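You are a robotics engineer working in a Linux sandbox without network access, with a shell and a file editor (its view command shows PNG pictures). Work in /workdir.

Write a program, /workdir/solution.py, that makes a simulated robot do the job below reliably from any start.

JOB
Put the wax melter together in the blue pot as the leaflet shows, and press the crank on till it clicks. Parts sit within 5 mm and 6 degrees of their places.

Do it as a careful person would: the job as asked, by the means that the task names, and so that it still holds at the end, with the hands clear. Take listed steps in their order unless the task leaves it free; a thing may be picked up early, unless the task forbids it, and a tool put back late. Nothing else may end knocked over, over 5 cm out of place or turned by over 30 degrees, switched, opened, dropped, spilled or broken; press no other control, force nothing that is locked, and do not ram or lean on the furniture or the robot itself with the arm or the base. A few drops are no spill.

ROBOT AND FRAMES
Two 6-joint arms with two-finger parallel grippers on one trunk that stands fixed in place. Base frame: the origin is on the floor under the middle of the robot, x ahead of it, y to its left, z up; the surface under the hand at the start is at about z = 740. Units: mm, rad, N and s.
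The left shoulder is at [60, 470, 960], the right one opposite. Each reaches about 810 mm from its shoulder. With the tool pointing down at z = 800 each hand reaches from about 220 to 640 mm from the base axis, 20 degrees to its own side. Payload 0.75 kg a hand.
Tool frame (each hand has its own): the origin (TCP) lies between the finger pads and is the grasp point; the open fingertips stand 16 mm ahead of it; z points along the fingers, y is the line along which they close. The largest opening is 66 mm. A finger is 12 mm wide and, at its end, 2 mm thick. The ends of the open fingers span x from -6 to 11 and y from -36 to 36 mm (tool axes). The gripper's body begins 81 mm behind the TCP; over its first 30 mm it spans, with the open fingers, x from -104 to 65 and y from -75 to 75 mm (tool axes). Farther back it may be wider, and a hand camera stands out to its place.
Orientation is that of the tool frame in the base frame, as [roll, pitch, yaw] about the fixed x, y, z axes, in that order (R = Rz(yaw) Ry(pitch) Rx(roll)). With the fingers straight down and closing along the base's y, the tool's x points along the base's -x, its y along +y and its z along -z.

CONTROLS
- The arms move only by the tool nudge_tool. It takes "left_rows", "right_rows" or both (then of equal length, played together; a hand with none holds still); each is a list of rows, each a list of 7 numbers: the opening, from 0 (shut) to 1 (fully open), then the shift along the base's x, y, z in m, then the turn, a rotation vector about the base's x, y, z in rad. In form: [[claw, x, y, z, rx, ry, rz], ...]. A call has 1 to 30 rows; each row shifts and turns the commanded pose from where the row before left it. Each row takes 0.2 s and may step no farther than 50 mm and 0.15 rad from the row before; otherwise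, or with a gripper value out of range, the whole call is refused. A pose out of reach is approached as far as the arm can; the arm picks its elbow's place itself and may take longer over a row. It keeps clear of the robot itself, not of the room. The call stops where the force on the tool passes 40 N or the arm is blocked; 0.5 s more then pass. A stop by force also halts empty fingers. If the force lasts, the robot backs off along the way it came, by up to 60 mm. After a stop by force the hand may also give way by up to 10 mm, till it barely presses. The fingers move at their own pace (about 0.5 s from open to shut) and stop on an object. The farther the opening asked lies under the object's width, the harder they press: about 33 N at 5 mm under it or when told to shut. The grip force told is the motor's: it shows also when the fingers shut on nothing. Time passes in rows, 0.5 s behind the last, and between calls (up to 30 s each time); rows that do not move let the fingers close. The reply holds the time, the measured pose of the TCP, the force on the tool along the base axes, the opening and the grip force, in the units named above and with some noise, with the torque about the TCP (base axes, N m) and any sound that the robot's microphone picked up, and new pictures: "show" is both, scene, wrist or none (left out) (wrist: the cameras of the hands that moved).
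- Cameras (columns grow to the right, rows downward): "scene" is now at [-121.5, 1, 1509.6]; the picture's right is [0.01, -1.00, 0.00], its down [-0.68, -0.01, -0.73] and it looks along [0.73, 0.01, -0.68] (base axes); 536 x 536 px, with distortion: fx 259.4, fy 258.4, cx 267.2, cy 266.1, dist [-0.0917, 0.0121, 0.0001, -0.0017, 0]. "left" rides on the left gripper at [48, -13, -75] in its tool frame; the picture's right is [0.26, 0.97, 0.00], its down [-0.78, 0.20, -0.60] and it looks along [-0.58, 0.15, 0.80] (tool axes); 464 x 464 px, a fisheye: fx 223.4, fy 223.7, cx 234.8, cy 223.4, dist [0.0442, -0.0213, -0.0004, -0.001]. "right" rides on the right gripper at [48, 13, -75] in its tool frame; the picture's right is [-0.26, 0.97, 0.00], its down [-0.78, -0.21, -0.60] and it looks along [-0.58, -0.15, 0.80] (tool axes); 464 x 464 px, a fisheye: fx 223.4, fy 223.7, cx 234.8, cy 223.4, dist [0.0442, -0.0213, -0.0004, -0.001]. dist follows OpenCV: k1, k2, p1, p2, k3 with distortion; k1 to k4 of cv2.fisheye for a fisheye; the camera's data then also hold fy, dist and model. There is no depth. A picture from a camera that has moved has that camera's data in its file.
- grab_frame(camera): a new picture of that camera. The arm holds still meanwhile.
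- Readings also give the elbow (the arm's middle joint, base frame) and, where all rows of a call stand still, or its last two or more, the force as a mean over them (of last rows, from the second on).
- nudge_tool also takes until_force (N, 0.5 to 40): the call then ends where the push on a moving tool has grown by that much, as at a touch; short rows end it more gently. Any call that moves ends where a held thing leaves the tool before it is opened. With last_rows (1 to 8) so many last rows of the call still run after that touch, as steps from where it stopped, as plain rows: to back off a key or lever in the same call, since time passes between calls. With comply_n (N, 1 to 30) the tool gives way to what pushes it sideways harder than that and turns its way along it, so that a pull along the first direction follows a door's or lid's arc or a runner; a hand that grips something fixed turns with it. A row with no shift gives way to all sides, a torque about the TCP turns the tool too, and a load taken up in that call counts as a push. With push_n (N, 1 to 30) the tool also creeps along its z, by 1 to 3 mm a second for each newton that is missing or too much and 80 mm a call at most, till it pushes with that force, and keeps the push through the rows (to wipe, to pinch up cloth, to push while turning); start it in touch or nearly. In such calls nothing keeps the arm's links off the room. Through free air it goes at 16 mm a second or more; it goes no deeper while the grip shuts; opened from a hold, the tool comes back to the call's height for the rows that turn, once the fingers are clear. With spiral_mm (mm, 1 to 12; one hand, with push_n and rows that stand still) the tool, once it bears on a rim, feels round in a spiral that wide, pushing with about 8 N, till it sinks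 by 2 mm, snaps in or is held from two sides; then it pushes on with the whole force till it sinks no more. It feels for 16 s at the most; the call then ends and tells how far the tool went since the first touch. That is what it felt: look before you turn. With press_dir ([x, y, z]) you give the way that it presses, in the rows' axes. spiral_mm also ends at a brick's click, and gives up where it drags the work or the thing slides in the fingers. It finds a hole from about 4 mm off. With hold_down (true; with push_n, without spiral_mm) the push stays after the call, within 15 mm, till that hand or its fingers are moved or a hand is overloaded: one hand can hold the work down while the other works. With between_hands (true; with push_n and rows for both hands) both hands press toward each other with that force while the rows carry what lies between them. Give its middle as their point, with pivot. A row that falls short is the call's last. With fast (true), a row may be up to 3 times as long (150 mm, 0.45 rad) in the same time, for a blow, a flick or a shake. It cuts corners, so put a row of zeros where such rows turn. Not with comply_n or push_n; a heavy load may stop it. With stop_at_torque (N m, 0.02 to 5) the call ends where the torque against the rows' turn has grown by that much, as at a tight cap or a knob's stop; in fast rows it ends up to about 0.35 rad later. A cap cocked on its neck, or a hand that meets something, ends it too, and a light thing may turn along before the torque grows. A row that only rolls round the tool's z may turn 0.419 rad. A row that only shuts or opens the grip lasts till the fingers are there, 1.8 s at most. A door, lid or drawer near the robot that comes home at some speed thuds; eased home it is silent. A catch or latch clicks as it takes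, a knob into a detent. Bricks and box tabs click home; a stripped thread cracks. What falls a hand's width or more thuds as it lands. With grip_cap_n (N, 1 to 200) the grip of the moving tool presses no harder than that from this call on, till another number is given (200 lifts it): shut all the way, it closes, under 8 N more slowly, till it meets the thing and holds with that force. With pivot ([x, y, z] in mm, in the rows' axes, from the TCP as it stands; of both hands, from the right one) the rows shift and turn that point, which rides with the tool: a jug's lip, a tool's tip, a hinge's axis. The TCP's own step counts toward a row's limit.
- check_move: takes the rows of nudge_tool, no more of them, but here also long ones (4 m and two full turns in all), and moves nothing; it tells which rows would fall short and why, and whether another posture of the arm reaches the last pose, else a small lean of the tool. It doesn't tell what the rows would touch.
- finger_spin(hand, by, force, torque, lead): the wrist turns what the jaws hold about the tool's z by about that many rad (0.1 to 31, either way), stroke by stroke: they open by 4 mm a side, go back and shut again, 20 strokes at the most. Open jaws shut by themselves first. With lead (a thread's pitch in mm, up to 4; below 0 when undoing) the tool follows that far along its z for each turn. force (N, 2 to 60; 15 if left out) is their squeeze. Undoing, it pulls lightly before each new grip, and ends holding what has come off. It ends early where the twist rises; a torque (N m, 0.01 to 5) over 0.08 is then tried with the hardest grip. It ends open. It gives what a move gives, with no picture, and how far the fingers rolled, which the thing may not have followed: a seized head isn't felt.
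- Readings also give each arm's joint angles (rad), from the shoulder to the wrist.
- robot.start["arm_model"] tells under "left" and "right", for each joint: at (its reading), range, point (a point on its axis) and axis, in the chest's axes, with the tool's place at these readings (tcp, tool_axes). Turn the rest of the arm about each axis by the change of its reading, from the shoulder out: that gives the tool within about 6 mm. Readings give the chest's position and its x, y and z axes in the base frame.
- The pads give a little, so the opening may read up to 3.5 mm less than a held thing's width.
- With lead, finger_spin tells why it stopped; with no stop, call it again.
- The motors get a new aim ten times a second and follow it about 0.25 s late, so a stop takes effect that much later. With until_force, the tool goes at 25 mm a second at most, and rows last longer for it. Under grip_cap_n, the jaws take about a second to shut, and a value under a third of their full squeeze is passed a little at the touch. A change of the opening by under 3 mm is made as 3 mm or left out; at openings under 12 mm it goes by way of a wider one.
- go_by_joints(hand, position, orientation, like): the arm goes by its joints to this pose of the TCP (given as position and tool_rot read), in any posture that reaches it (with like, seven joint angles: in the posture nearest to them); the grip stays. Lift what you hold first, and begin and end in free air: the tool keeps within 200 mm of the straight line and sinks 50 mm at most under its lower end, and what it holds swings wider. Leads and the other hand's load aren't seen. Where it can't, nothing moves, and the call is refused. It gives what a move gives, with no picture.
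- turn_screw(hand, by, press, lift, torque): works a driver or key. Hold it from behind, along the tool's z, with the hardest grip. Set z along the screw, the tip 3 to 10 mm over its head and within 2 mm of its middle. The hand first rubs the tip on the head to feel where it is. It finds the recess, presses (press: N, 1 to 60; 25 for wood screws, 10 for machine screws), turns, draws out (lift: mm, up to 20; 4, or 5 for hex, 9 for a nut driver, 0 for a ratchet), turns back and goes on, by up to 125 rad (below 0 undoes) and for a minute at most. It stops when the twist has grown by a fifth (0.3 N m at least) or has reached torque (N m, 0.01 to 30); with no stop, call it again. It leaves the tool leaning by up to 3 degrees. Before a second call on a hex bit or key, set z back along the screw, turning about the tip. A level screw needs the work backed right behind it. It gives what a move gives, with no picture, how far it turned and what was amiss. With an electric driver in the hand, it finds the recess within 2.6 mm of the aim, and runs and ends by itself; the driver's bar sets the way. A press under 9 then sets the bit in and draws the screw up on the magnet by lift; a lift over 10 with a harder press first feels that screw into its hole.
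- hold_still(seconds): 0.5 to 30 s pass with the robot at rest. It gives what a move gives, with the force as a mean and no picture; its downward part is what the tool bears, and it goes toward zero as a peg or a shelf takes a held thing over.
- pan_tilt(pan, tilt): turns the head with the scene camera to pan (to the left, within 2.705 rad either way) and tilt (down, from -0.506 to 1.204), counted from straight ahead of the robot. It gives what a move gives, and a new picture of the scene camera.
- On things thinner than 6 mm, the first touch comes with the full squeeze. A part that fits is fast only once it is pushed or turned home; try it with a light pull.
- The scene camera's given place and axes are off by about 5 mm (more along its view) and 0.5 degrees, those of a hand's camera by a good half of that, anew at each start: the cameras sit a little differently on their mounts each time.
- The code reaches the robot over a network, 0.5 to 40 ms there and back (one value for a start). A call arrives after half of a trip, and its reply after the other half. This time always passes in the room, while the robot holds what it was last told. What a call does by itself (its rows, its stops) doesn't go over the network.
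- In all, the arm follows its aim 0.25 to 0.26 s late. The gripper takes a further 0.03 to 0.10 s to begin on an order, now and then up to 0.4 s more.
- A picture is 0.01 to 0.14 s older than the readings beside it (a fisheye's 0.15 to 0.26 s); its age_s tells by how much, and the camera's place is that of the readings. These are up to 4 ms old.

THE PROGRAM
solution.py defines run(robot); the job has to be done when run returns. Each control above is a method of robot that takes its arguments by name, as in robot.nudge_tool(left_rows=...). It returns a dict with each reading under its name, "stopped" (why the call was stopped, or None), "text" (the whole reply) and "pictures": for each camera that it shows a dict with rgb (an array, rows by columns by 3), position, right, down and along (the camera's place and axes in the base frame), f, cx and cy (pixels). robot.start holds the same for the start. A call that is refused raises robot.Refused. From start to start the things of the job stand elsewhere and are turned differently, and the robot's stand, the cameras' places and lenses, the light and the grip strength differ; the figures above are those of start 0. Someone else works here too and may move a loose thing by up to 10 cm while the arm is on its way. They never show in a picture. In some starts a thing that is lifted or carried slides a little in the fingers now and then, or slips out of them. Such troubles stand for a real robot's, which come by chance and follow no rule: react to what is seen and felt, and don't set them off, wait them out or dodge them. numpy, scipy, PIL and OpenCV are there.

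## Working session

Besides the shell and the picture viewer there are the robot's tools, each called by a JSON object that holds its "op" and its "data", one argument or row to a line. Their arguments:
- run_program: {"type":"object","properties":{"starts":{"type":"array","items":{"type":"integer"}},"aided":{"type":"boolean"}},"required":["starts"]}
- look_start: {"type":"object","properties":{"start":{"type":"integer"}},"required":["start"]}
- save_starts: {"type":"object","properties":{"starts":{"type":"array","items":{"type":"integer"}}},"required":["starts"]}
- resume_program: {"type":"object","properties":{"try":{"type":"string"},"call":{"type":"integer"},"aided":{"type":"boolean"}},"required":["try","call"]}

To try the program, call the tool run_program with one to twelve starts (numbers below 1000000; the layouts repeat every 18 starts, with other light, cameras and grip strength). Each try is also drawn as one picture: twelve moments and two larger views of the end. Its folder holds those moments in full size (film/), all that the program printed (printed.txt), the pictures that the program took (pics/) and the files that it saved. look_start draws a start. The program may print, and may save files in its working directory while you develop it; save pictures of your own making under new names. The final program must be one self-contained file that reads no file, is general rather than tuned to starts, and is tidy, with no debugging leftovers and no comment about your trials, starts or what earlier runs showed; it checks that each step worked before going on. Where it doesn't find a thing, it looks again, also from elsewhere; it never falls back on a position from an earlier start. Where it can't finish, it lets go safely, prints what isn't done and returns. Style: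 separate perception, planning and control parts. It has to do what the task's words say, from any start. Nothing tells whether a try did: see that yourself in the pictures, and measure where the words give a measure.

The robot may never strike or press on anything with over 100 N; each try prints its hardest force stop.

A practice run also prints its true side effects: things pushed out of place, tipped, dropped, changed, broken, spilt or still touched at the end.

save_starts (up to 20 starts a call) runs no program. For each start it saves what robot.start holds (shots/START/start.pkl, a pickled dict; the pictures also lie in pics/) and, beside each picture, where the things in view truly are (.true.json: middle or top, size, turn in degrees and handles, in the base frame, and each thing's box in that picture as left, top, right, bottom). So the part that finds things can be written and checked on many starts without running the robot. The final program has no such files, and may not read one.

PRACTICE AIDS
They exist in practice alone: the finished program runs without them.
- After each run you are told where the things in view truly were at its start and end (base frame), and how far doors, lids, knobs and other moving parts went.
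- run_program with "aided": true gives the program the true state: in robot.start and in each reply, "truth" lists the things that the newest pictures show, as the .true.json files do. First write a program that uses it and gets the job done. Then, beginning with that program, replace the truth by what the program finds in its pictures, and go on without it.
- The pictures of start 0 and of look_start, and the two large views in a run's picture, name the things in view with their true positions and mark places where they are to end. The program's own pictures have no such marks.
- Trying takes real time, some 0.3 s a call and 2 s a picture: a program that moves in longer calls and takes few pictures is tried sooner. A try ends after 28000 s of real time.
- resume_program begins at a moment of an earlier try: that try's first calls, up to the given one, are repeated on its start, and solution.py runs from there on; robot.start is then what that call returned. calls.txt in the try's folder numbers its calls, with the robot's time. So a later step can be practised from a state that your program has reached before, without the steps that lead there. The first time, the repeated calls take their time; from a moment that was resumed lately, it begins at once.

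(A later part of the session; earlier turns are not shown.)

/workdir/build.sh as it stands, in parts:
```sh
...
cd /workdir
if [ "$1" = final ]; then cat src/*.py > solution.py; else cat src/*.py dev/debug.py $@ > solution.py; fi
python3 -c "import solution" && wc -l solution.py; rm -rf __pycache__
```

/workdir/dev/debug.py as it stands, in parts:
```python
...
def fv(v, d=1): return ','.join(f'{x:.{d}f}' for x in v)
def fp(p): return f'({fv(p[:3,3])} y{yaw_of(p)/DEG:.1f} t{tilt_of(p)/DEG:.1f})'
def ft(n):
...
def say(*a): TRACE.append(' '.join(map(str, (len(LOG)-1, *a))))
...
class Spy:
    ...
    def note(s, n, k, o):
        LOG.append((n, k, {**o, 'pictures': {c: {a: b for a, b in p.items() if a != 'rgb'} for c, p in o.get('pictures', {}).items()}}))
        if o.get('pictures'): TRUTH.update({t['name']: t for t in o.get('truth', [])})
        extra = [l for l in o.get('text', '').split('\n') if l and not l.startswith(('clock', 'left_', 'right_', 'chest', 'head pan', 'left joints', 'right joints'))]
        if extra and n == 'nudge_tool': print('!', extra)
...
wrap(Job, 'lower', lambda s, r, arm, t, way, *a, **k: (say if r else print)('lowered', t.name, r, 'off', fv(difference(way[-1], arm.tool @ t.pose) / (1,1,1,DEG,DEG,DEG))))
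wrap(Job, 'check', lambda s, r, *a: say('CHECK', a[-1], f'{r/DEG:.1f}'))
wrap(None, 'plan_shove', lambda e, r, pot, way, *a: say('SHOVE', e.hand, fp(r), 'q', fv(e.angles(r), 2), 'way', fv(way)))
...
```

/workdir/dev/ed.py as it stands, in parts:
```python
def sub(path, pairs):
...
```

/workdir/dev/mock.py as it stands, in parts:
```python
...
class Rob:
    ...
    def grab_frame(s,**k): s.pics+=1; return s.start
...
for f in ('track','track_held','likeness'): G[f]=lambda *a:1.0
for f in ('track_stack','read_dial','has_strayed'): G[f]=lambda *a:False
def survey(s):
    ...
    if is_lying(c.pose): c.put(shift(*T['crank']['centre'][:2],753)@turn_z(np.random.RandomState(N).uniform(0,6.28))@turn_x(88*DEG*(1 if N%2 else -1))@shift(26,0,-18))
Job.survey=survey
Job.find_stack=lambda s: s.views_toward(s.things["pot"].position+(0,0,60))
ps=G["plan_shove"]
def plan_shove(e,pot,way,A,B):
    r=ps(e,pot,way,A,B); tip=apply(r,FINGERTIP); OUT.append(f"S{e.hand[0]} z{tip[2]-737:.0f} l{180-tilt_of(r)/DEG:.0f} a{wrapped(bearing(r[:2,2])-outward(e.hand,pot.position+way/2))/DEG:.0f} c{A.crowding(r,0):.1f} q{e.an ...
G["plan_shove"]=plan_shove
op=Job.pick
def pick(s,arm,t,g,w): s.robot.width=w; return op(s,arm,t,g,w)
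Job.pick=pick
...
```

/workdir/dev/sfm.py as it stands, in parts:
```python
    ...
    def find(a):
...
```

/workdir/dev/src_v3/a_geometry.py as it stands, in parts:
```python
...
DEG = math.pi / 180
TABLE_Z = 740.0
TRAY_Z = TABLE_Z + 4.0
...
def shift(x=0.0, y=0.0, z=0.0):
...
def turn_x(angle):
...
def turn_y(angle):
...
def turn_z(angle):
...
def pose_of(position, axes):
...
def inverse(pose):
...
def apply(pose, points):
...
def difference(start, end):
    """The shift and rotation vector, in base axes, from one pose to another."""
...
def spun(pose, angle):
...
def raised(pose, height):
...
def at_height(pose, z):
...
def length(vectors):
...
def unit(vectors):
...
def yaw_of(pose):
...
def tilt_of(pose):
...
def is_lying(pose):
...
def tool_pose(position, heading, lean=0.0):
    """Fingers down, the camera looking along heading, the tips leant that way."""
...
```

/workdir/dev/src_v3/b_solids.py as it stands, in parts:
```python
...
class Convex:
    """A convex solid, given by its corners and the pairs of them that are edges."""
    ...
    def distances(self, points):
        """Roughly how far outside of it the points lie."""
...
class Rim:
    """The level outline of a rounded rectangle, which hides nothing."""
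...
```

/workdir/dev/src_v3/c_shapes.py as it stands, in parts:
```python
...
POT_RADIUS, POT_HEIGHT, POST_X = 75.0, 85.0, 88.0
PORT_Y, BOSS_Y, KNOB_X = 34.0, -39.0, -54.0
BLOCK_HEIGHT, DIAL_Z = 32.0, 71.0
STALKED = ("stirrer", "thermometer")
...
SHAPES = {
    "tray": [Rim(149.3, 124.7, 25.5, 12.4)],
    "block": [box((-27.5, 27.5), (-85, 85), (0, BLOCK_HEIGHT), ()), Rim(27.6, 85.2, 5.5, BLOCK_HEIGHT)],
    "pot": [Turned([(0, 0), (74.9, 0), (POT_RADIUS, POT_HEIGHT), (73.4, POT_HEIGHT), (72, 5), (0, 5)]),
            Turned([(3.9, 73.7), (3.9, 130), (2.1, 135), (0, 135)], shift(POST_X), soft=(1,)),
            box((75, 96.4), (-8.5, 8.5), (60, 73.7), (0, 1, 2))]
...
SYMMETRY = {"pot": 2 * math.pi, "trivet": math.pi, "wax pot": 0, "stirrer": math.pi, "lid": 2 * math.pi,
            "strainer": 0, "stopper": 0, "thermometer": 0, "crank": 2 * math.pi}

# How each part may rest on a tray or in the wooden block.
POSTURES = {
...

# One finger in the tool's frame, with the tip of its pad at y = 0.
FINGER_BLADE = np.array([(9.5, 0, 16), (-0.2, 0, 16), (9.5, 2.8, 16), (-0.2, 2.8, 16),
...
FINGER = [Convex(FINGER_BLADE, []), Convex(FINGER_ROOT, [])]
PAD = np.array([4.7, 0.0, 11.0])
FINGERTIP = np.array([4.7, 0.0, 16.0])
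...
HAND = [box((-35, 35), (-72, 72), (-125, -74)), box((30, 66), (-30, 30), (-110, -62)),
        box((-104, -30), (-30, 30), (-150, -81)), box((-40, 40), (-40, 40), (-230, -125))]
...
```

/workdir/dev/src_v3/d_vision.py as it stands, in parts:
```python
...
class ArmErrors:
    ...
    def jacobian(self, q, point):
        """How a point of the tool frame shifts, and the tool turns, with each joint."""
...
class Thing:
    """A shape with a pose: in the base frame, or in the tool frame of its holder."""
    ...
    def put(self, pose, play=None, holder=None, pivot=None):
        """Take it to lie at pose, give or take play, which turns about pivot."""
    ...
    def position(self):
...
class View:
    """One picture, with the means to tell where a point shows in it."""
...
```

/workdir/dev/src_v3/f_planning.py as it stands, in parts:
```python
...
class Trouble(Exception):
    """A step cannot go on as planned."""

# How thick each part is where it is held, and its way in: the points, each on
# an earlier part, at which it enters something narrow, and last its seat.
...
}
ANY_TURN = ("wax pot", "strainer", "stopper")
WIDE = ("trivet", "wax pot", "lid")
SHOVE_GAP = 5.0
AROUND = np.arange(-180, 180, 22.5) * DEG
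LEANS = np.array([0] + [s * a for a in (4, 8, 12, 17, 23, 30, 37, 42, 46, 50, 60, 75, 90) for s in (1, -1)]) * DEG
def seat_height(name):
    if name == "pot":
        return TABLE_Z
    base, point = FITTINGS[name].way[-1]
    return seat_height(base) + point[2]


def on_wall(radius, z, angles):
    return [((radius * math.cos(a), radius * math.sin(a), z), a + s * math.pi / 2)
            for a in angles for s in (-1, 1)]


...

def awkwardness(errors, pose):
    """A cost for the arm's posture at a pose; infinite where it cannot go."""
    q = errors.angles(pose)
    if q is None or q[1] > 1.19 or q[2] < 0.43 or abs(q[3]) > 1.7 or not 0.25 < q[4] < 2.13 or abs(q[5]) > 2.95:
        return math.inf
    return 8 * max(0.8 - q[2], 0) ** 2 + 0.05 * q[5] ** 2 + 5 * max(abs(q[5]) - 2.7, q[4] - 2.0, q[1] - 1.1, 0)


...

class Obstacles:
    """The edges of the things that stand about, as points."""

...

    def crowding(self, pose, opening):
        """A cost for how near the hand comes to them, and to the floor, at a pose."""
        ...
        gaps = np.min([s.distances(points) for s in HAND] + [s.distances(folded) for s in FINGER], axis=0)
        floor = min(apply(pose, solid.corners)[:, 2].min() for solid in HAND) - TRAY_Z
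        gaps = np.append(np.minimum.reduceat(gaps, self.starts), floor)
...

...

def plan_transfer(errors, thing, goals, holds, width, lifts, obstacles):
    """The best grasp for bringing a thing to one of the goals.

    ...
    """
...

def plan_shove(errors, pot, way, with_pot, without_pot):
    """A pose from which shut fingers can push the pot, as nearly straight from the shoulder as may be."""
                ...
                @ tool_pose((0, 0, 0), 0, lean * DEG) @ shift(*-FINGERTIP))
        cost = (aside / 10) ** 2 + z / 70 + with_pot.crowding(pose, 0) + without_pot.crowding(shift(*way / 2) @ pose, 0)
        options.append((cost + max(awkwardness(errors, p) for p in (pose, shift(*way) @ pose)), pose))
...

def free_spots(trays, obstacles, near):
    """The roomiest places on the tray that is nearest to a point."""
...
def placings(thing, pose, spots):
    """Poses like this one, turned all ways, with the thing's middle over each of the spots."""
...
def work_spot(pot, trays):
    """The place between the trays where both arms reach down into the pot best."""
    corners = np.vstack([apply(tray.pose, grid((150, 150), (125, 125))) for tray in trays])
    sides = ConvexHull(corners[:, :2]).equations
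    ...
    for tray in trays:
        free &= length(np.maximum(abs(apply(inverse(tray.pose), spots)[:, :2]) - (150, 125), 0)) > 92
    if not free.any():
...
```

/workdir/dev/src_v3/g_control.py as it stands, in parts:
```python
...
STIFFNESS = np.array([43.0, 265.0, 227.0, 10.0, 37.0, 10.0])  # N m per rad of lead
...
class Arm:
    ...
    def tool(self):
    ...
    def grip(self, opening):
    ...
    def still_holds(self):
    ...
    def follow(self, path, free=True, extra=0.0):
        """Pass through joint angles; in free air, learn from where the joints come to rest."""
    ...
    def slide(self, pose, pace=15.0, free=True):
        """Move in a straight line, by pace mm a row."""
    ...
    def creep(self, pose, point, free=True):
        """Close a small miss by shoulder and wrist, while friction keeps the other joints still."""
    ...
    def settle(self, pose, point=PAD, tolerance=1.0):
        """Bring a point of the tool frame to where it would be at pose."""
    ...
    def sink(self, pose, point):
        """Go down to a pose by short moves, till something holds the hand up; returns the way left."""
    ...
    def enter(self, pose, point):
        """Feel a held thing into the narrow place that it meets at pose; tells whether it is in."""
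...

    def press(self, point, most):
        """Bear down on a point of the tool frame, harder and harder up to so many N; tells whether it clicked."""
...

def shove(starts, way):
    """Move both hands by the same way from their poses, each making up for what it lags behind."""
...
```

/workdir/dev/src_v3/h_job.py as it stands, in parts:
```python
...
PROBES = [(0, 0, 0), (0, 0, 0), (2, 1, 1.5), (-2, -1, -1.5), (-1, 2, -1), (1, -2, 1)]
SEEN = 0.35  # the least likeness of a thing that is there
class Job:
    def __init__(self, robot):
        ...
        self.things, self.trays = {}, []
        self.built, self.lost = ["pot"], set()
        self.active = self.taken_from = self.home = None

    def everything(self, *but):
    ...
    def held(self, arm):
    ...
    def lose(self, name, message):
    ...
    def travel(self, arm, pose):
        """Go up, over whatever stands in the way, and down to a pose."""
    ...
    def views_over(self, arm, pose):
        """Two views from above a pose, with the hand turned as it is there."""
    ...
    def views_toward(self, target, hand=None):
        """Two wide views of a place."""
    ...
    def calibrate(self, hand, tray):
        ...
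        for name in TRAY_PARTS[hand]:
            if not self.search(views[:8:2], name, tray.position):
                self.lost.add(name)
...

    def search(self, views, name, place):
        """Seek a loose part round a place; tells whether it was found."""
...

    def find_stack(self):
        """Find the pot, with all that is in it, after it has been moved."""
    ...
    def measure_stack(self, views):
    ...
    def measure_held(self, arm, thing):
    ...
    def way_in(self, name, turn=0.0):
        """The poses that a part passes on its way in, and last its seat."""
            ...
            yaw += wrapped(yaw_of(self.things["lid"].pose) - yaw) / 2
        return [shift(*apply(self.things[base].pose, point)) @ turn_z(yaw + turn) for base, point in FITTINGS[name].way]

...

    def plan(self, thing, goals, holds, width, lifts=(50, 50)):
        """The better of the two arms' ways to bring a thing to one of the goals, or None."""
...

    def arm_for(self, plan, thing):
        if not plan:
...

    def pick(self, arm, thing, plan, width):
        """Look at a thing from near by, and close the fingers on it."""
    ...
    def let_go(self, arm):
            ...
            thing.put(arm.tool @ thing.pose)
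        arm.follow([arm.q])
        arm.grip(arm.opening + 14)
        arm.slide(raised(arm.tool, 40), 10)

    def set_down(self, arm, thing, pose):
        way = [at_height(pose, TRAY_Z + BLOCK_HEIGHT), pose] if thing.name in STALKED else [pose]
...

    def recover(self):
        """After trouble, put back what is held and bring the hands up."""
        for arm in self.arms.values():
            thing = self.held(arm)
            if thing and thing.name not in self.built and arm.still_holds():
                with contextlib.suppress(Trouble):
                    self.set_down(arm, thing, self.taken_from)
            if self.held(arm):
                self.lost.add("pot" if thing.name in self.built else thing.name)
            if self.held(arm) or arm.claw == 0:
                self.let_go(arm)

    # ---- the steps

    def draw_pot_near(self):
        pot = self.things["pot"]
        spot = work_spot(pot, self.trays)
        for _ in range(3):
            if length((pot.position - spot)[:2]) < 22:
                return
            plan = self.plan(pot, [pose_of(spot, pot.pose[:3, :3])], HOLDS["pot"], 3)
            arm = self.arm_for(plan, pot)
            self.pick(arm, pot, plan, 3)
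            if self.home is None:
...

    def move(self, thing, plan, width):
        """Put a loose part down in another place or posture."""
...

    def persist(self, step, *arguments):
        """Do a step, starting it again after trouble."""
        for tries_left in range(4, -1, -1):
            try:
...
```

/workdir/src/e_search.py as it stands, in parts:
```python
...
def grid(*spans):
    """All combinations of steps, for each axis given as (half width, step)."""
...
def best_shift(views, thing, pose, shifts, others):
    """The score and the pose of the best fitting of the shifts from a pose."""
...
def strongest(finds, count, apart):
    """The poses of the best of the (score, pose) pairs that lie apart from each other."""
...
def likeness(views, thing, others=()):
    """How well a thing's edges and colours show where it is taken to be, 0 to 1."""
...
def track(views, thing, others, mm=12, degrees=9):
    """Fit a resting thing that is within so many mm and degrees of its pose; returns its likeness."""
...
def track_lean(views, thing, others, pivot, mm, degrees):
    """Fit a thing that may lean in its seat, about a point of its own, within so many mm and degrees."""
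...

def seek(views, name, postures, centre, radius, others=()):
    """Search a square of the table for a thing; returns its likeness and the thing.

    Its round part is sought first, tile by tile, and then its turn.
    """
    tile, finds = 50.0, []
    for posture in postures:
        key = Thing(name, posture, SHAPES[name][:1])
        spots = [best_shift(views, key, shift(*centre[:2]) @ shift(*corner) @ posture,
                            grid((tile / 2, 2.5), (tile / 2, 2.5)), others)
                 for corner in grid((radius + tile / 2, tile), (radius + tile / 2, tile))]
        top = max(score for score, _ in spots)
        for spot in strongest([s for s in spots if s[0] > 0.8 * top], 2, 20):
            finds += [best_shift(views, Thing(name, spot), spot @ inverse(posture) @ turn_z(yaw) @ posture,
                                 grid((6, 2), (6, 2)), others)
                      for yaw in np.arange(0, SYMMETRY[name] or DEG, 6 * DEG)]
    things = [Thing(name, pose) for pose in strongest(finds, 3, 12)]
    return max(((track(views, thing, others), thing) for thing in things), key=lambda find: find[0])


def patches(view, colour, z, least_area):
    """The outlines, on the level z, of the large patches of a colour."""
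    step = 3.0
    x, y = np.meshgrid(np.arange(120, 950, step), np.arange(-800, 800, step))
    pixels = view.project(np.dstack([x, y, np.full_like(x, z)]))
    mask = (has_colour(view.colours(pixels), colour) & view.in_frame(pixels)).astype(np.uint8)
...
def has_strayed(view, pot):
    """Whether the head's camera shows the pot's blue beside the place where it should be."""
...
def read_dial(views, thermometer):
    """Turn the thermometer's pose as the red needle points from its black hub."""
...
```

```bash
cd /workdir/dev && python3 - <<'E'
from ed import sub
sub('src/c_shapes.py',[(('# How each part may rest','# One finger in'),'''
def toppled(name, degrees):
    """A round part tipped over so far, with its middle above the origin."""
    radii, heights = SHAPES[name][0].outline.T
    pose = turn_y(degrees * DEG) @ shift(z=-heights.max() / 2)
    return raised(pose, -apply(pose, np.column_stack([radii, 0 * radii, heights]))[:, 2].min())


# How each part may rest on a level surface or in the wooden block; first standing.
POSTURES = {
    "trivet": [shift()], "wax pot": [shift()], "lid": [shift()],
    "stirrer": [shift(z=5)], "thermometer": [shift(z=4.5)],
    "strainer": [shift(), toppled("strainer", 78), toppled("strainer", 180)],
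    "stopper": [shift(), toppled("stopper", 44), toppled("stopper", 136)],
    "crank": [shift(-KNOB_X)] + [shift(z=9) @ turn_x(s * 88 * DEG) @ shift(-KNOB_X, 0, -23) for s in (-1, 1)],
}

''')])
sub('src/e_search.py',[(('def seek(','def patches('),'''def seek(views, name, postures, centre, radius, others=()):
    """Search a level square for a thing; returns its likeness and the thing.

    In each posture its round part is sought first, tile by tile, and then its turn.
    """
    tile, found = 50.0, []
    for posture in postures:
        key, finds = Thing(name, posture, SHAPES[name][:1]), []
        spots = [best_shift(views, key, shift(*centre[:2]) @ shift(*corner) @ posture,
                            grid((tile / 2, 2.5), (tile / 2, 2.5)), others)
                 for corner in grid((radius + tile / 2, tile), (radius + tile / 2, tile))]
        top = max(score for score, _ in spots)
        period, span = (2 * math.pi, (24, 3)) if is_lying(posture) else (SYMMETRY[name] or DEG, (6, 2))
        for spot in strongest([s for s in spots if s[0] > 0.8 * top], 2, 20):
            finds += [best_shift(views, Thing(name, spot), spot @ inverse(posture) @ turn_z(yaw) @ posture,
                                 grid(span, span), others)
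                      for yaw in np.arange(0, period, 6 * DEG)]
        things = [Thing(name, pose) for pose in strongest(finds, 3, 12)]
        found += [(track(views, thing, others), thing) for thing in things]
        if max(score for score, _ in found) > 0.72:
            break
    return max(found, key=lambda find: find[0])


''')])
sub('src/f_planning.py',[(('# How thick each part','ANY_TURN'),'''# The parts in their order, and the way in of each: the points, each on an
# earlier part, at which it enters something narrow, and last its seat.
FITTINGS = {
    "trivet": [("pot", (0, 0, z)) for z in (POT_HEIGHT, 5)],
    "wax pot": [("pot", (0, 0, z)) for z in (POT_HEIGHT, 26, 20)],
    "stirrer": [("wax pot", (0, 0, z)) for z in (29, 4)],
    "lid": [("stirrer", (0, 0, 136))] + [("wax pot", (0, 0, z)) for z in (105.5, 95, 88)],
    "strainer": [("lid", (0, PORT_Y, z)) for z in (LID_TOP, -8.6)],
    "stopper": [("strainer", (0, 0, z)) for z in (32, 23.6)],
    "thermometer": [("lid", (0, BOSS_Y, z)) for z in (23.4, -35.3)],
    "crank": [("lid", (0, 0, z)) for z in (58, 48)],
}
# The height of each part that is pressed home, and the forces to try.
PRESSES = {"stopper": (22, (8, 13)), "crank": (21.2, (10, 16, 21, 26, 30, 33))}
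'''),('FITTINGS[name].way[-1]','FITTINGS[name][-1]'),
(('def on_wall(','def awkwardness'),'''def holds_at(width, points, headings, frame=shift()):
    """Poses of the pads on a thing, each with the thing's width between them."""
    return [(frame @ tool_pose(point, heading), width) for point in points for heading in headings]


def on_wall(radius, z, angles):
    return [hold for angle in angles for hold in holds_at(3, [(radius, 0, z)], ACROSS, turn_z(angle))]


HOLDS = {
    "pot": on_wall(73.8, 77, [a for a in AROUND if abs(a) > 0.7]),
    "trivet": holds_at(10, [(0, y, 7.5) for y in (0, -12, 12, -24, 24)], ACROSS),
    "wax pot": on_wall(59.1, 82, AROUND),
    "stirrer": holds_at(8, [(0, 0, 120)], AROUND),
    "lid": holds_at(20, [(0, 0, 33)], AROUND),
    "strainer": holds_at(40, [(0, 0, 27)], AROUND),
    "stopper": holds_at(14, [(0, 0, 19.7)], AROUND),
    "thermometer": holds_at(30, [(0, 0, 65)], AROUND),
    "crank": holds_at(20, [(0, 0, 11)], [a for a in AROUND if abs(math.sin(a)) < 0.6]),
}
LYING_HOLDS = {
    "strainer": holds_at(40, [(0, 0, 24)], AROUND[::2]),
    "stopper": holds_at(34, [(0, 0, 11)], ALONG) + holds_at(14, [(0, 0, 19.7)], ALONG),
    "crank": holds_at(16, [(KNOB_X, y, 25) for y in (-2, 2)], ACROSS)
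    + [hold for s in (-1, 1) for hold in holds_at(9, [(-27, 5.2 * s, 0)], ALONG, turn_x(s * math.pi / 2))],
}

Transfer = collections.namedtuple("Transfer", "cost hand grasp width opening goal", defaults=[None] * 5)


'''),
('LEANS = ','ALONG, ACROSS = (0, math.pi), (-math.pi / 2, math.pi / 2)\nLEANS = '),
('''class Obstacles:''','''@functools.lru_cache
def finger_sweep(way):
    """The room that a finger passes through as it opens by that way."""
    return [Convex(np.vstack([solid.corners, solid.corners + (0, way, 0)]), []) for solid in FINGER]


class Obstacles:'''),
(('    def crowding(','        floor = min('),'''    def crowding(self, pose, width=0, opening=0):
        """A cost for how near the hand comes to them, and to the floor, as it closes at a pose."""
        points = apply(inverse(pose), self.points)
        folded = np.column_stack([points[:, 0], abs(points[:, 1]) - width / 2, points[:, 2]])
        gaps = np.min([solid.distances(points) for solid in HAND]
                      + [solid.distances(folded) for solid in finger_sweep((opening - width) / 2)], axis=0)
'''),
(('def plan_transfer(','def plan_shove('),'''def plan_transfer(errors, thing, goals, holds, lifts, obstacles):
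    """The best grasp for bringing a thing to one of the goals.

    The arm has to reach it at both ends, and lifts[0] and lifts[1] above them.
    """
    def slant_and_cost(pose, lift):
        slant = math.pi - tilt_of(pose)
        return slant, max(awkwardness(errors, raised(pose, h)) for h in (0, lift)) if slant < 1 else math.inf

    best = Transfer(20)
    for lean in LEANS:
        options = []
        for hold, width in holds:
            grasp = hold @ turn_y(-lean) @ shift(*-PAD)
            slant, cost = slant_and_cost(thing.pose @ grasp, lifts[0])
            cost += length(hold[:2, 3]) / 40
            for goal in goals if cost + 5 * slant < best.cost else ():
                slant_there, there = slant_and_cost(goal @ grasp, lifts[1])
                there += 5 * max(slant, slant_there) + length(goal[:2, 3] - thing.position[:2]) / 300
                options += [Transfer(cost + there + more, errors.hand, grasp, width, width + gap, goal)
                            for gap, more in ((20, 0), (10, 3))]
        for plan in sorted(options, key=lambda plan: plan.cost)[:600]:
            if plan.cost < best.cost:
                cost = plan.cost + sum(obstacles.crowding(pose @ plan.grasp, plan.width, plan.opening)
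                                       for pose in (thing.pose, plan.goal))
                best = plan._replace(cost=cost) if cost < best.cost else best
    return best


'''),
('with_pot.crowding(pose, 0) + without_pot.crowding(shift(*way / 2) @ pose, 0)','with_pot.crowding(pose) + without_pot.crowding(shift(*way / 2) @ pose)'),
('''def free_spots(''','''def floor_at(trays, point):
    """The height of the tray or the table under a point."""
    inside = (all(abs(apply(inverse(tray.pose), point)[:2]) < TRAY_HALF) for tray in trays)
    return TRAY_Z if any(inside) else TABLE_Z


def free_spots('''),
('- (150, 125), 0))','- TRAY_HALF, 0))'),('grid((150, 150), (125, 125))','grid(*zip(TRAY_HALF, TRAY_HALF))'),
])
sub('src/c_shapes.py',[('BLOCK_HEIGHT, DIAL_Z = 32.0, 71.0','BLOCK_HEIGHT, LID_TOP, DIAL_Z = 32.0, 11.4, 71.0\nTRAY_HALF = (149.3, 124.7)'),('Rim(149.3, 124.7,','Rim(*TRAY_HALF,')])
sub('src/g_control.py',[(('    def press(','def shove('),'''    def press(self, point, forces):
        """Bear down on a point of the tool frame with one force after the other, till something clicks."""
        q = self.q
        for force in forces:
            torques = -force * self.errors.jacobian(self.q, point)[2] / 1000
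            self.follow([q], False, torques / STIFFNESS + (0, 0.012, 0.007, 0, 0, 0))
            if self.clicked:
                break

    def back_off(self, opening, way=(0, 0, 40)):
        """Stop pressing, set the fingers and draw them away."""
        self.follow([self.q])
        self.grip(opening)
        self.slide(shift(*way) @ self.tool, 10)


''')])
sub('src/h_job.py',[
(('    def search(','    def find_stack('),'''    def search(self, views, name, place, radius=140):
        """Seek a loose part round a place, and at its height; tells whether it was found."""
        others = self.everything(name)
        postures = [raised(posture, place[2]) for posture in POSTURES[name]]
        score, thing = seek(views, name, postures, place, radius, others)
        if place[2] == TRAY_Z > floor_at(self.trays, thing.position):
            thing.put(raised(thing.pose, TABLE_Z - TRAY_Z))
            score = track(views, thing, others)
        if score > SEEN:
            self.things[name] = thing
            self.lost.discard(name)
            if name == "thermometer":
                read_dial(views, thing)
        return score > SEEN

    def find_part(self, name):
        """Seek a part where it was last, on the trays, round the pot and on the lid."""
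        things = [self.things.get(name), *self.trays, self.things["pot"]]
        places = [(np.append(thing.position[:2], TRAY_Z), 140) for thing in things if thing]
        if "lid" in self.built:
            places.append((apply(self.things["lid"].pose, (0, 0, LID_TOP)), 50))
        for place, radius in places:
            if self.search(self.views_toward(place), name, place, radius):
                return
        raise Trouble(f"the {name} is nowhere to be seen")

'''),
('self.search(views[:8:2], name, tray.position)','self.search(views[:8:2], name, np.append(tray.position[:2], TRAY_Z))'),
('in FITTINGS[name].way]','in FITTINGS[name]]'),
(('    def plan(','    def arm_for('),'''    def plan(self, thing, goals, holds, lifts=(50, 50)):
        """The better of the two arms' ways to bring a thing to one of the goals, or None."""
        obstacles = Obstacles(self.everything(thing.name))
        best = min((plan_transfer(arm.errors, thing, goals, holds, lifts, obstacles)
                    for arm in self.arms.values()), key=lambda plan: plan.cost)
        return best if best.hand else None

'''),
(('    def pick(','    def set_down('),'''    def pick(self, arm, thing, plan):
        """Look at a thing from near by, and close the fingers on it."""
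        views, before = self.views_over(arm, thing.pose @ plan.grasp), thing.pose
        if thing.name in self.built:
            self.measure_stack(views)
        elif track(views, thing, self.everything()) < SEEN:
            self.lose(thing.name, "is no longer where it was")
        if thing.name == "thermometer":
            read_dial(views, thing)
        if length(difference(before, thing.pose)[3:]) > 0.3:
            raise Trouble(f"the {thing.name} has turned")
        pose = raised(thing.pose @ plan.grasp, min(1.5 * self.snags[thing.name], 2.5))
        arm.grip(plan.opening)
        arm.slide(at_height(pose, arm.tool[2, 3]))
        arm.slide(raised(pose, 14), 10)
        arm.settle(pose, PAD, 1.2)
        arm.grip(0)
        if arm.opening > plan.width + 1.5:
            self.snags[thing.name] += 1
            raise Trouble(f"the fingers have met more than the {thing.name}'s hold")
        if arm.opening < max(plan.width - 3.5, 0.8):
            raise Trouble(f"the fingers have not closed on the {thing.name}")
        self.taken_from = thing.pose
        thing.put(inverse(arm.tool) @ thing.pose, holder=arm.hand)

    def lower(self, arm, thing, way):
        """Lower a held thing through a list of its poses; tells whether it has come to the last."""
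        foot, grasp = thing.position, inverse(thing.pose)
        if not all(arm.enter(gate @ grasp, foot) for gate in way[:-1]):
            return False
        return arm.sink(raised(way[-1] @ grasp, -3), foot) < (10 if thing.name in PRESSES else 7)

    def let_go(self, arm):
        thing = self.held(arm)
        if thing:
            thing.put(arm.tool @ thing.pose)
        arm.back_off(arm.opening + 14)

'''),
(('    def recover(','    # ---- the steps'),'''    def recover(self):
        """After trouble, put back what is held and bring the hands up."""
        for arm in self.arms.values():
            thing = self.held(arm)
            if thing and thing.name not in self.built and arm.still_holds():
                with contextlib.suppress(Trouble):
                    self.set_down(arm, thing, self.taken_from)
            if self.held(arm):
                self.let_go(arm)
                self.account_for(thing)
            elif arm.claw == 0:
                self.let_go(arm)

    def account_for(self, thing):
        """Note where to look first for a thing that has left the fingers on its way."""
        if thing.name in self.built:
            self.lost.add("pot")
        elif length((thing.position - self.way_in(thing.name)[-1][:3, 3])[:2]) < 15:
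            self.built.append(thing.name)
        else:
            self.lost.add(thing.name)

'''),
('HOLDS["pot"], 3)','HOLDS["pot"])'),('self.pick(arm, pot, plan, 3)','self.pick(arm, pot, plan)'),
('''                arm.follow([arm.q])
                arm.slide(shift(*-SHOVE_GAP * unit(arm.tool[:2, 2])) @ arm.tool @ shift(z=-110), 10)
''','''                arm.back_off(0, -110 * arm.tool[:3, 2] - SHOVE_GAP * unit(arm.tool[:3, 2] * (1, 1, 0)))
'''),
(('    def move(self, thing','    def persist('),'''    def move(self, thing, plan):
        """Put a loose part down in another place or posture."""
        arm = self.arm_for(plan, thing)
        self.pick(arm, thing, plan)
        arm.slide(raised(arm.tool, 40), 10)
        self.travel(arm, raised(plan.goal @ inverse(thing.pose), 30))
        self.measure_held(arm, thing)
        self.set_down(arm, thing, plan.goal)

    def stand_up(self, name):
        """Stand a lying part on a tray; if no arm can do that as it lies, first lay it another way."""
        for _ in range(4):
            thing, holds = self.things[name], LYING_HOLDS[name]
            if not is_lying(thing.pose):
                return
            spots = free_spots(self.trays, Obstacles(self.everything(name)), thing.position)
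            standing, *lying = (placings(thing, raised(posture, TRAY_Z), spots) for posture in POSTURES[name])
            plan = self.plan(thing, standing, holds)
            if plan:
                return self.move(thing, plan)
            handy = [pose for poses in lying for pose in poses[:16] if self.plan(Thing(name, pose), standing[:16], holds)]
            self.move(thing, self.plan(thing, handy, holds))
            self.find_part(name)
        raise Trouble(f"the {name} does not stand")

    def put_in(self, name):
        thing, way = self.things[name], self.way_in(name)
        turns = AROUND if name in ANY_TURN else np.arange(0, 6, SYMMETRY[name] or 7)
        plan = self.plan(thing, [way[-1] @ turn_z(turn) for turn in turns], HOLDS[name],
                         (40, way[0][2, 3] - way[-1][2, 3] + 12))
        arm = self.arm_for(plan, thing)
        turn = yaw_of(plan.goal) - yaw_of(way[-1])
        if name in WIDE:
            views = self.views_over(arm, plan.goal @ plan.grasp)
            self.measure_stack(views)
            if name == "lid":
                track_lean(views, self.things["stirrer"], self.everything(), (0, 0, 8), 0.6, 4)
        self.pick(arm, thing, plan)
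        arm.slide(raised(arm.tool, 36), 9)
        for x, y, degrees in PROBES:
            self.travel(arm, raised(self.way_in(name, turn)[0] @ inverse(thing.pose), 18))
            view = self.measure_held(arm, thing)
            if name not in WIDE:
                self.measure_stack([view])
            elif has_strayed(View(self.robot.grab_frame(camera="scene")["pictures"]["scene"]), self.things["pot"]):
                self.lose("pot", "has been moved")
            if self.lower(arm, thing, [shift(x, y) @ pose for pose in self.way_in(name, turn + degrees * DEG)]):
                self.built.append(name)
                return self.let_go(arm)
        raise Trouble(f"the {name} does not go in")

    def check(self, name):
        """Make sure that a part is in its place; returns how far it is turned there, and how far it leans."""
        thing, arm = self.things[name], self.active
        thing.put(shift(*self.way_in(name)[-1][:3, 3]) @ turn_z(yaw_of(thing.pose)))
        for look in (lambda: self.views_over(arm, pose_of(thing.position, arm.tool[:3, :3])),
                     lambda: self.views_toward(apply(thing.pose, thing.middle), arm.hand)):
            views = look()
            self.measure_stack(views)
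            track(views, thing, self.everything(), 1, 20)
            off = length(thing.position - self.way_in(name)[-1][:3, 3])
            if name == "stopper":
                track_lean(views, thing, self.everything(), thing.middle, 4.5, 28)
            if off < 5 and likeness(views, thing, self.everything()) > 0.8 * SEEN:
                if name == "thermometer":
                    read_dial(views, thing)
                return self.twist(name, thing.pose), tilt_of(thing.pose)
        self.built.remove(name)
        self.lose(name, "does not sit in its place")

    def untwist(self, name):
        """Take hold of a part in its seat and turn it the right way."""
        thing = self.things[name]
        plan = self.plan(thing, [spun(thing.pose, -self.twist(name, thing.pose))], HOLDS[name])
        arm = self.arm_for(plan, thing)
        self.pick(arm, thing, plan)
        self.measure_held(arm, thing)
        for _ in range(2):
            pose = arm.tool @ thing.pose
            arm.creep(spun(pose, -self.twist(name, pose)) @ inverse(thing.pose), PAD, free=False)
        self.let_go(arm)

    def press_home(self, name):
        """Press on the top of a part with the tips of the shut fingers."""
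        thing, (height, forces) = self.things[name], PRESSES[name]
        thing.put(shift(*self.way_in(name)[-1][:3, 3]) @ turn_z(yaw_of(thing.pose)))
        plan = self.plan(thing, [thing.pose], holds_at(0, [(0, 0, height + 5)], AROUND), (20, 20))
        arm = self.arm_for(plan, thing)
        self.measure_stack(self.views_over(arm, thing.pose @ plan.grasp))
        pose = thing.pose @ plan.grasp
        corner = FINGERTIP - (np.clip(50 * pose[2, 0], -4, 4), 0, 0)
        pose = shift(*apply(thing.pose, (0, 0, height)) - apply(pose, corner)) @ pose
        arm.grip(0)
        arm.slide(at_height(pose, arm.tool[2, 3]))
        arm.settle(raised(pose, 7), corner)
        for depth in (0, 5):
            arm.creep(raised(pose, -depth), corner, free=False)
        arm.press(corner, forces)
        arm.back_off(0)

    def install(self, name):
        if name not in self.built:
            if name == "trivet":
                self.draw_pot_near()
            if name in self.lost:
                self.find_part(name)
            if name in LYING_HOLDS:
                self.stand_up(name)
            for arm in self.arms.values():
                arm.clicked = False
            self.put_in(name)
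        for rounds in range(7):
            twist, lean = self.check(name)
            if abs(twist) > 2.5 * DEG and name != "lid" and rounds < 3:
                self.untwist(name)
            elif name == "stopper" and (rounds == 0 or lean > 8 * DEG):
                self.press_home(name)
            elif name == "crank" and not any(arm.clicked for arm in self.arms.values()):
                self.press_home(name)
            else:
                return
        raise Trouble(f"the {name} does not go home")

'''),
('''        self.built, self.lost = ["pot"], set()
''','''        self.built, self.lost = ["pot"], set()
        self.snags = collections.Counter()
'''),
('for tries_left in range(4, -1, -1):','for tries_left in range(5, -1, -1):'),
])
sub('dev/debug.py',[("f'{r/DEG:.1f}'))","fv(np.array(r)/DEG)))\nwrap(None, 'track_lean', lambda views, r, t, *a: say('  lean', t.name, fp(t.pose) + ft(t.name)))"),("'right joints'))]","'right joints', 'stops so far'))]")])
sub('dev/mock.py',[("def pick(s,arm,t,g,w): s.robot.width=w; return op(s,arm,t,g,w)","def pick(s,arm,t,g): s.robot.width=g.width; return op(s,arm,t,g)"),("A.crowding(r,0)","A.crowding(r)"),("'track_stack',","'track_stack','track_lean',"),("Job.survey=survey","Job.survey=survey\nJob.find_part=lambda s,n: None")])
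E
(timeout 560 python3 mock.py 0 2 4 6 8 10 12 14 16 > /tmp/m0.txt 2>&1 &) ; timeout 560 python3 mock.py 1 3 5 7 9 11 13 15 17; sleep 20; cat /tmp/m0.txt
```

```text
1 325 1562 59 13s pot r 2.4/0 | triv l 1.8/0 | wax  l 2.7/0 | stir r 0.9/0 | lid r 1.4/0 | stra l 3.4/0 | stop l 2.1/0 | stop r 0.0/0 | ther r 1.6/0 | cran r 2.9/0 | Sl z72 l32 a8 c2.2 q1.1 | Sr z72 l25 a-4 c2.2 q0.6
3 351 1772 62 12s pot r 2.5/0 | triv l 1.8/0 | wax  l 2.8/0 | stir r 0.9/0 | lid r 1.6/0 | stra l 3.9/0 | stop l 2.8/0 | stop r 0.0/0 | ther r 2.8/8 | cran r 5.8/42 | cran r 2.9/0 | Sl z44 l25 a-4 c0.9 q0.1 | Sr z72 l32 a-12 c1.1 q1.3
5 354 1707 62 12s pot r 2.6/0 | triv l 1.7/0 | wax  l 2.7/0 | stir r 0.8/0 | lid r 1.6/0 | stra l 4.1/4 | stop l 3.1/4 | stop r 0.0/0 | ther r 2.6/4 | cran r 11.6/50 | cran r 2.7/0 | Sl z44 l25 a0 c0.5 q0.4 | Sr z44 l25 a0 c0.5 q0.5
7 348 1646 62 15s pot l 2.3/0 | triv l 1.7/0 | wax  l 2.7/0 | stir r 0.9/0 | lid r 1.4/0 | stra l 3.2/0 | stop l 2.0/0 | stop r 0.0/0 | ther r 1.7/0 | cran r 7.6/42 | cran r 2.7/0 | Sl z58 l25 a-4 c1.2 q0.1 | Sr z58 l25 a0 c1.4 q0.3
9 347 1719 62 7s pot r 3.9/12 | triv l 2.1/0 | wax  l 2.7/0 | stir r 1.4/4 | lid r 2.3/8 | stra l 5.0/23 | stop l 4.7/12 | stop r 1.4/12 | ther r 1.9/0 | cran r 5.7/42 | cran r 3.5/0 | Sl z72 l32 a0 c1.0 q0.4 | Sr z44 l25 a0 c0.5 q0.3
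11 376 1898 65 16s pot l 4.8/23 | triv l 2.4/4 | wax  l 2.8/0 | stir r 1.3/0 | lid r 2.1/0 | stra l 4.7/17 | stop l 4.4/12 | stop r 0.1/0 | ther r 3.4/12 | cran r 1.1/90 | cran r 6.2/42 | cran r 2.9/0 | Sl z58 l32 a8 c0.6 q1.0 | Sr z44 l25 a8 c0.8 q-0.1
13 328 1552 59 11s pot r 2.5/0 | triv l 1.7/0 | wax  l 2.8/0 | stir r 0.9/0 | lid r 1.4/0 | stra l 3.3/0 | stop l 2.0/0 | stop l 0.1/0 | ther r 1.7/0 | cran r 2.8/0 | Sl z72 l32 a8 c1.0 q1.1 | Sr z58 l25 a0 c1.2 q0.4
15 328 1524 59 13s pot r 2.3/0 | triv l 1.7/0 | wax  l 2.7/0 | stir r 0.9/0 | lid r 1.4/0 | stra l 3.2/0 | stop l 2.0/0 | stop r 0.0/0 | ther r 1.6/0 | cran r 2.8/0 | Sl z58 l25 a0 c1.2 q0.3 | Sr z58 l25 a0 c1.2 q0.4
17 327 1507 59 11s pot r 2.3/0 | triv l 1.5/0 | wax  l 2.6/0 | stir r 1.0/0 | lid r 1.6/0 | stra l 3.5/0 | stop l 1.9/0 | stop l 0.0/0 | ther r 1.8/0 | cran r 3.0/0 | Sl z58 l32 a12 c0.5 q1.3 | Sr z58 l25 a8 c2.3 q-0.0
0 356 1847 62 12s pot l 2.7/0 | triv l 1.8/0 | wax  l 2.7/0 | stir r 0.9/0 | lid r 1.4/0 | stra l 3.7/0 | stop l 2.6/0 | stop r 0.4/4 | ther r 1.8/0 | cran r 7.3/46 | cran r 2.8/0 | Sl z72 l32 a4 c1.3 q1.0 | Sr z44 l25 a0 c0.5 q0.4
2 354 1818 62 12s pot r 2.4/0 | triv l 1.7/0 | wax  l 2.7/0 | stir r 0.9/0 | lid r 1.4/0 | stra l 3.9/0 | stop l 2.7/0 | stop r 0.1/0 | ther r 1.8/0 | cran r 7.1/46 | cran r 2.9/0 | Sl z72 l32 a8 c0.8 q1.0 | Sr z44 l25 a0 c0.5 q0.5
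4 349 1675 62 12s pot r 2.6/0 | triv l 1.7/0 | wax  l 2.7/0 | stir r 0.9/0 | lid r 1.4/0 | stra l 3.3/0 | stop l 2.1/0 | stop l 0.1/0 | ther r 1.6/0 | cran r 6.0/42 | cran r 2.7/0 | Sl z72 l32 a4 c1.6 q0.9 | Sr z58 l32 a-12 c0.7 q1.4
6 328 1595 59 8s pot r 2.5/0 | triv l 1.6/0 | wax  l 2.7/0 | stir r 0.9/0 | lid r 1.6/0 | stra l 4.7/12 | stop l 2.1/0 | stop r 0.1/0 | ther r 2.4/4 | cran r 2.8/0 | Sl z44 l25 a4 c0.6 q0.5 | Sr z72 l32 a-8 c0.7 q1.2
8 329 1586 59 7s pot r 2.5/0 | triv l 2.0/0 | wax  l 2.7/0 | stir r 1.0/0 | lid r 1.7/0 | stra l 4.7/17 | stop l 2.1/0 | stop l 0.4/4 | ther r 1.8/0 | cran r 3.0/0 | Sl z72 l32 a0 c0.7 q0.3 | Sr z72 l32 a-4 c1.0 q1.0
10 332 1733 59 10s pot l 2.8/0 | triv l 1.7/0 | wax  l 2.8/0 | stir r 0.9/0 | lid r 1.6/0 | stra l 4.1/8 | stop l 3.1/8 | stop r 0.1/0 | ther r 2.1/0 | cran r 3.1/0 | Sl z72 l25 a0 c2.1 q0.4 | Sr z72 l25 a16 c1.6 q-0.5
12 350 1626 62 12s pot r 4.0/17 | triv l 2.6/4 | wax  l 2.8/0 | stir r 1.3/4 | lid r 2.5/8 | stra l 3.2/0 | stop l 2.0/0 | stop l 0.0/0 | ther r 2.0/0 | cran r 9.8/46 | cran r 3.3/4 | Sl z72 l25 a-8 c2.3 q-0.1 | Sr z72 l32 a-4 c2.1 q0.8
14 331 1659 59 11s pot r 2.3/0 | triv l 1.7/0 | wax  l 2.7/0 | stir r 0.8/0 | lid r 1.5/0 | stra l 3.7/0 | stop l 2.6/0 | stop r 0.0/0 | ther r 2.2/0 | cran r 2.9/0 | Sl z44 l25 a4 c0.6 q0.6 | Sr z44 l25 a-4 c0.5 q0.7
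16 326 1555 59 13s pot r 2.4/0 | triv l 1.8/4 | wax  l 2.6/0 | stir r 1.1/0 | lid r 1.6/0 | stra l 3.0/0 | stop l 1.8/0 | stop r 0.0/0 | ther r 1.8/0 | cran r 3.0/0 | Sl z58 l32 a8 c0.4 q1.0 | Sr z72 l25 a4 c2.6 q0.3
```

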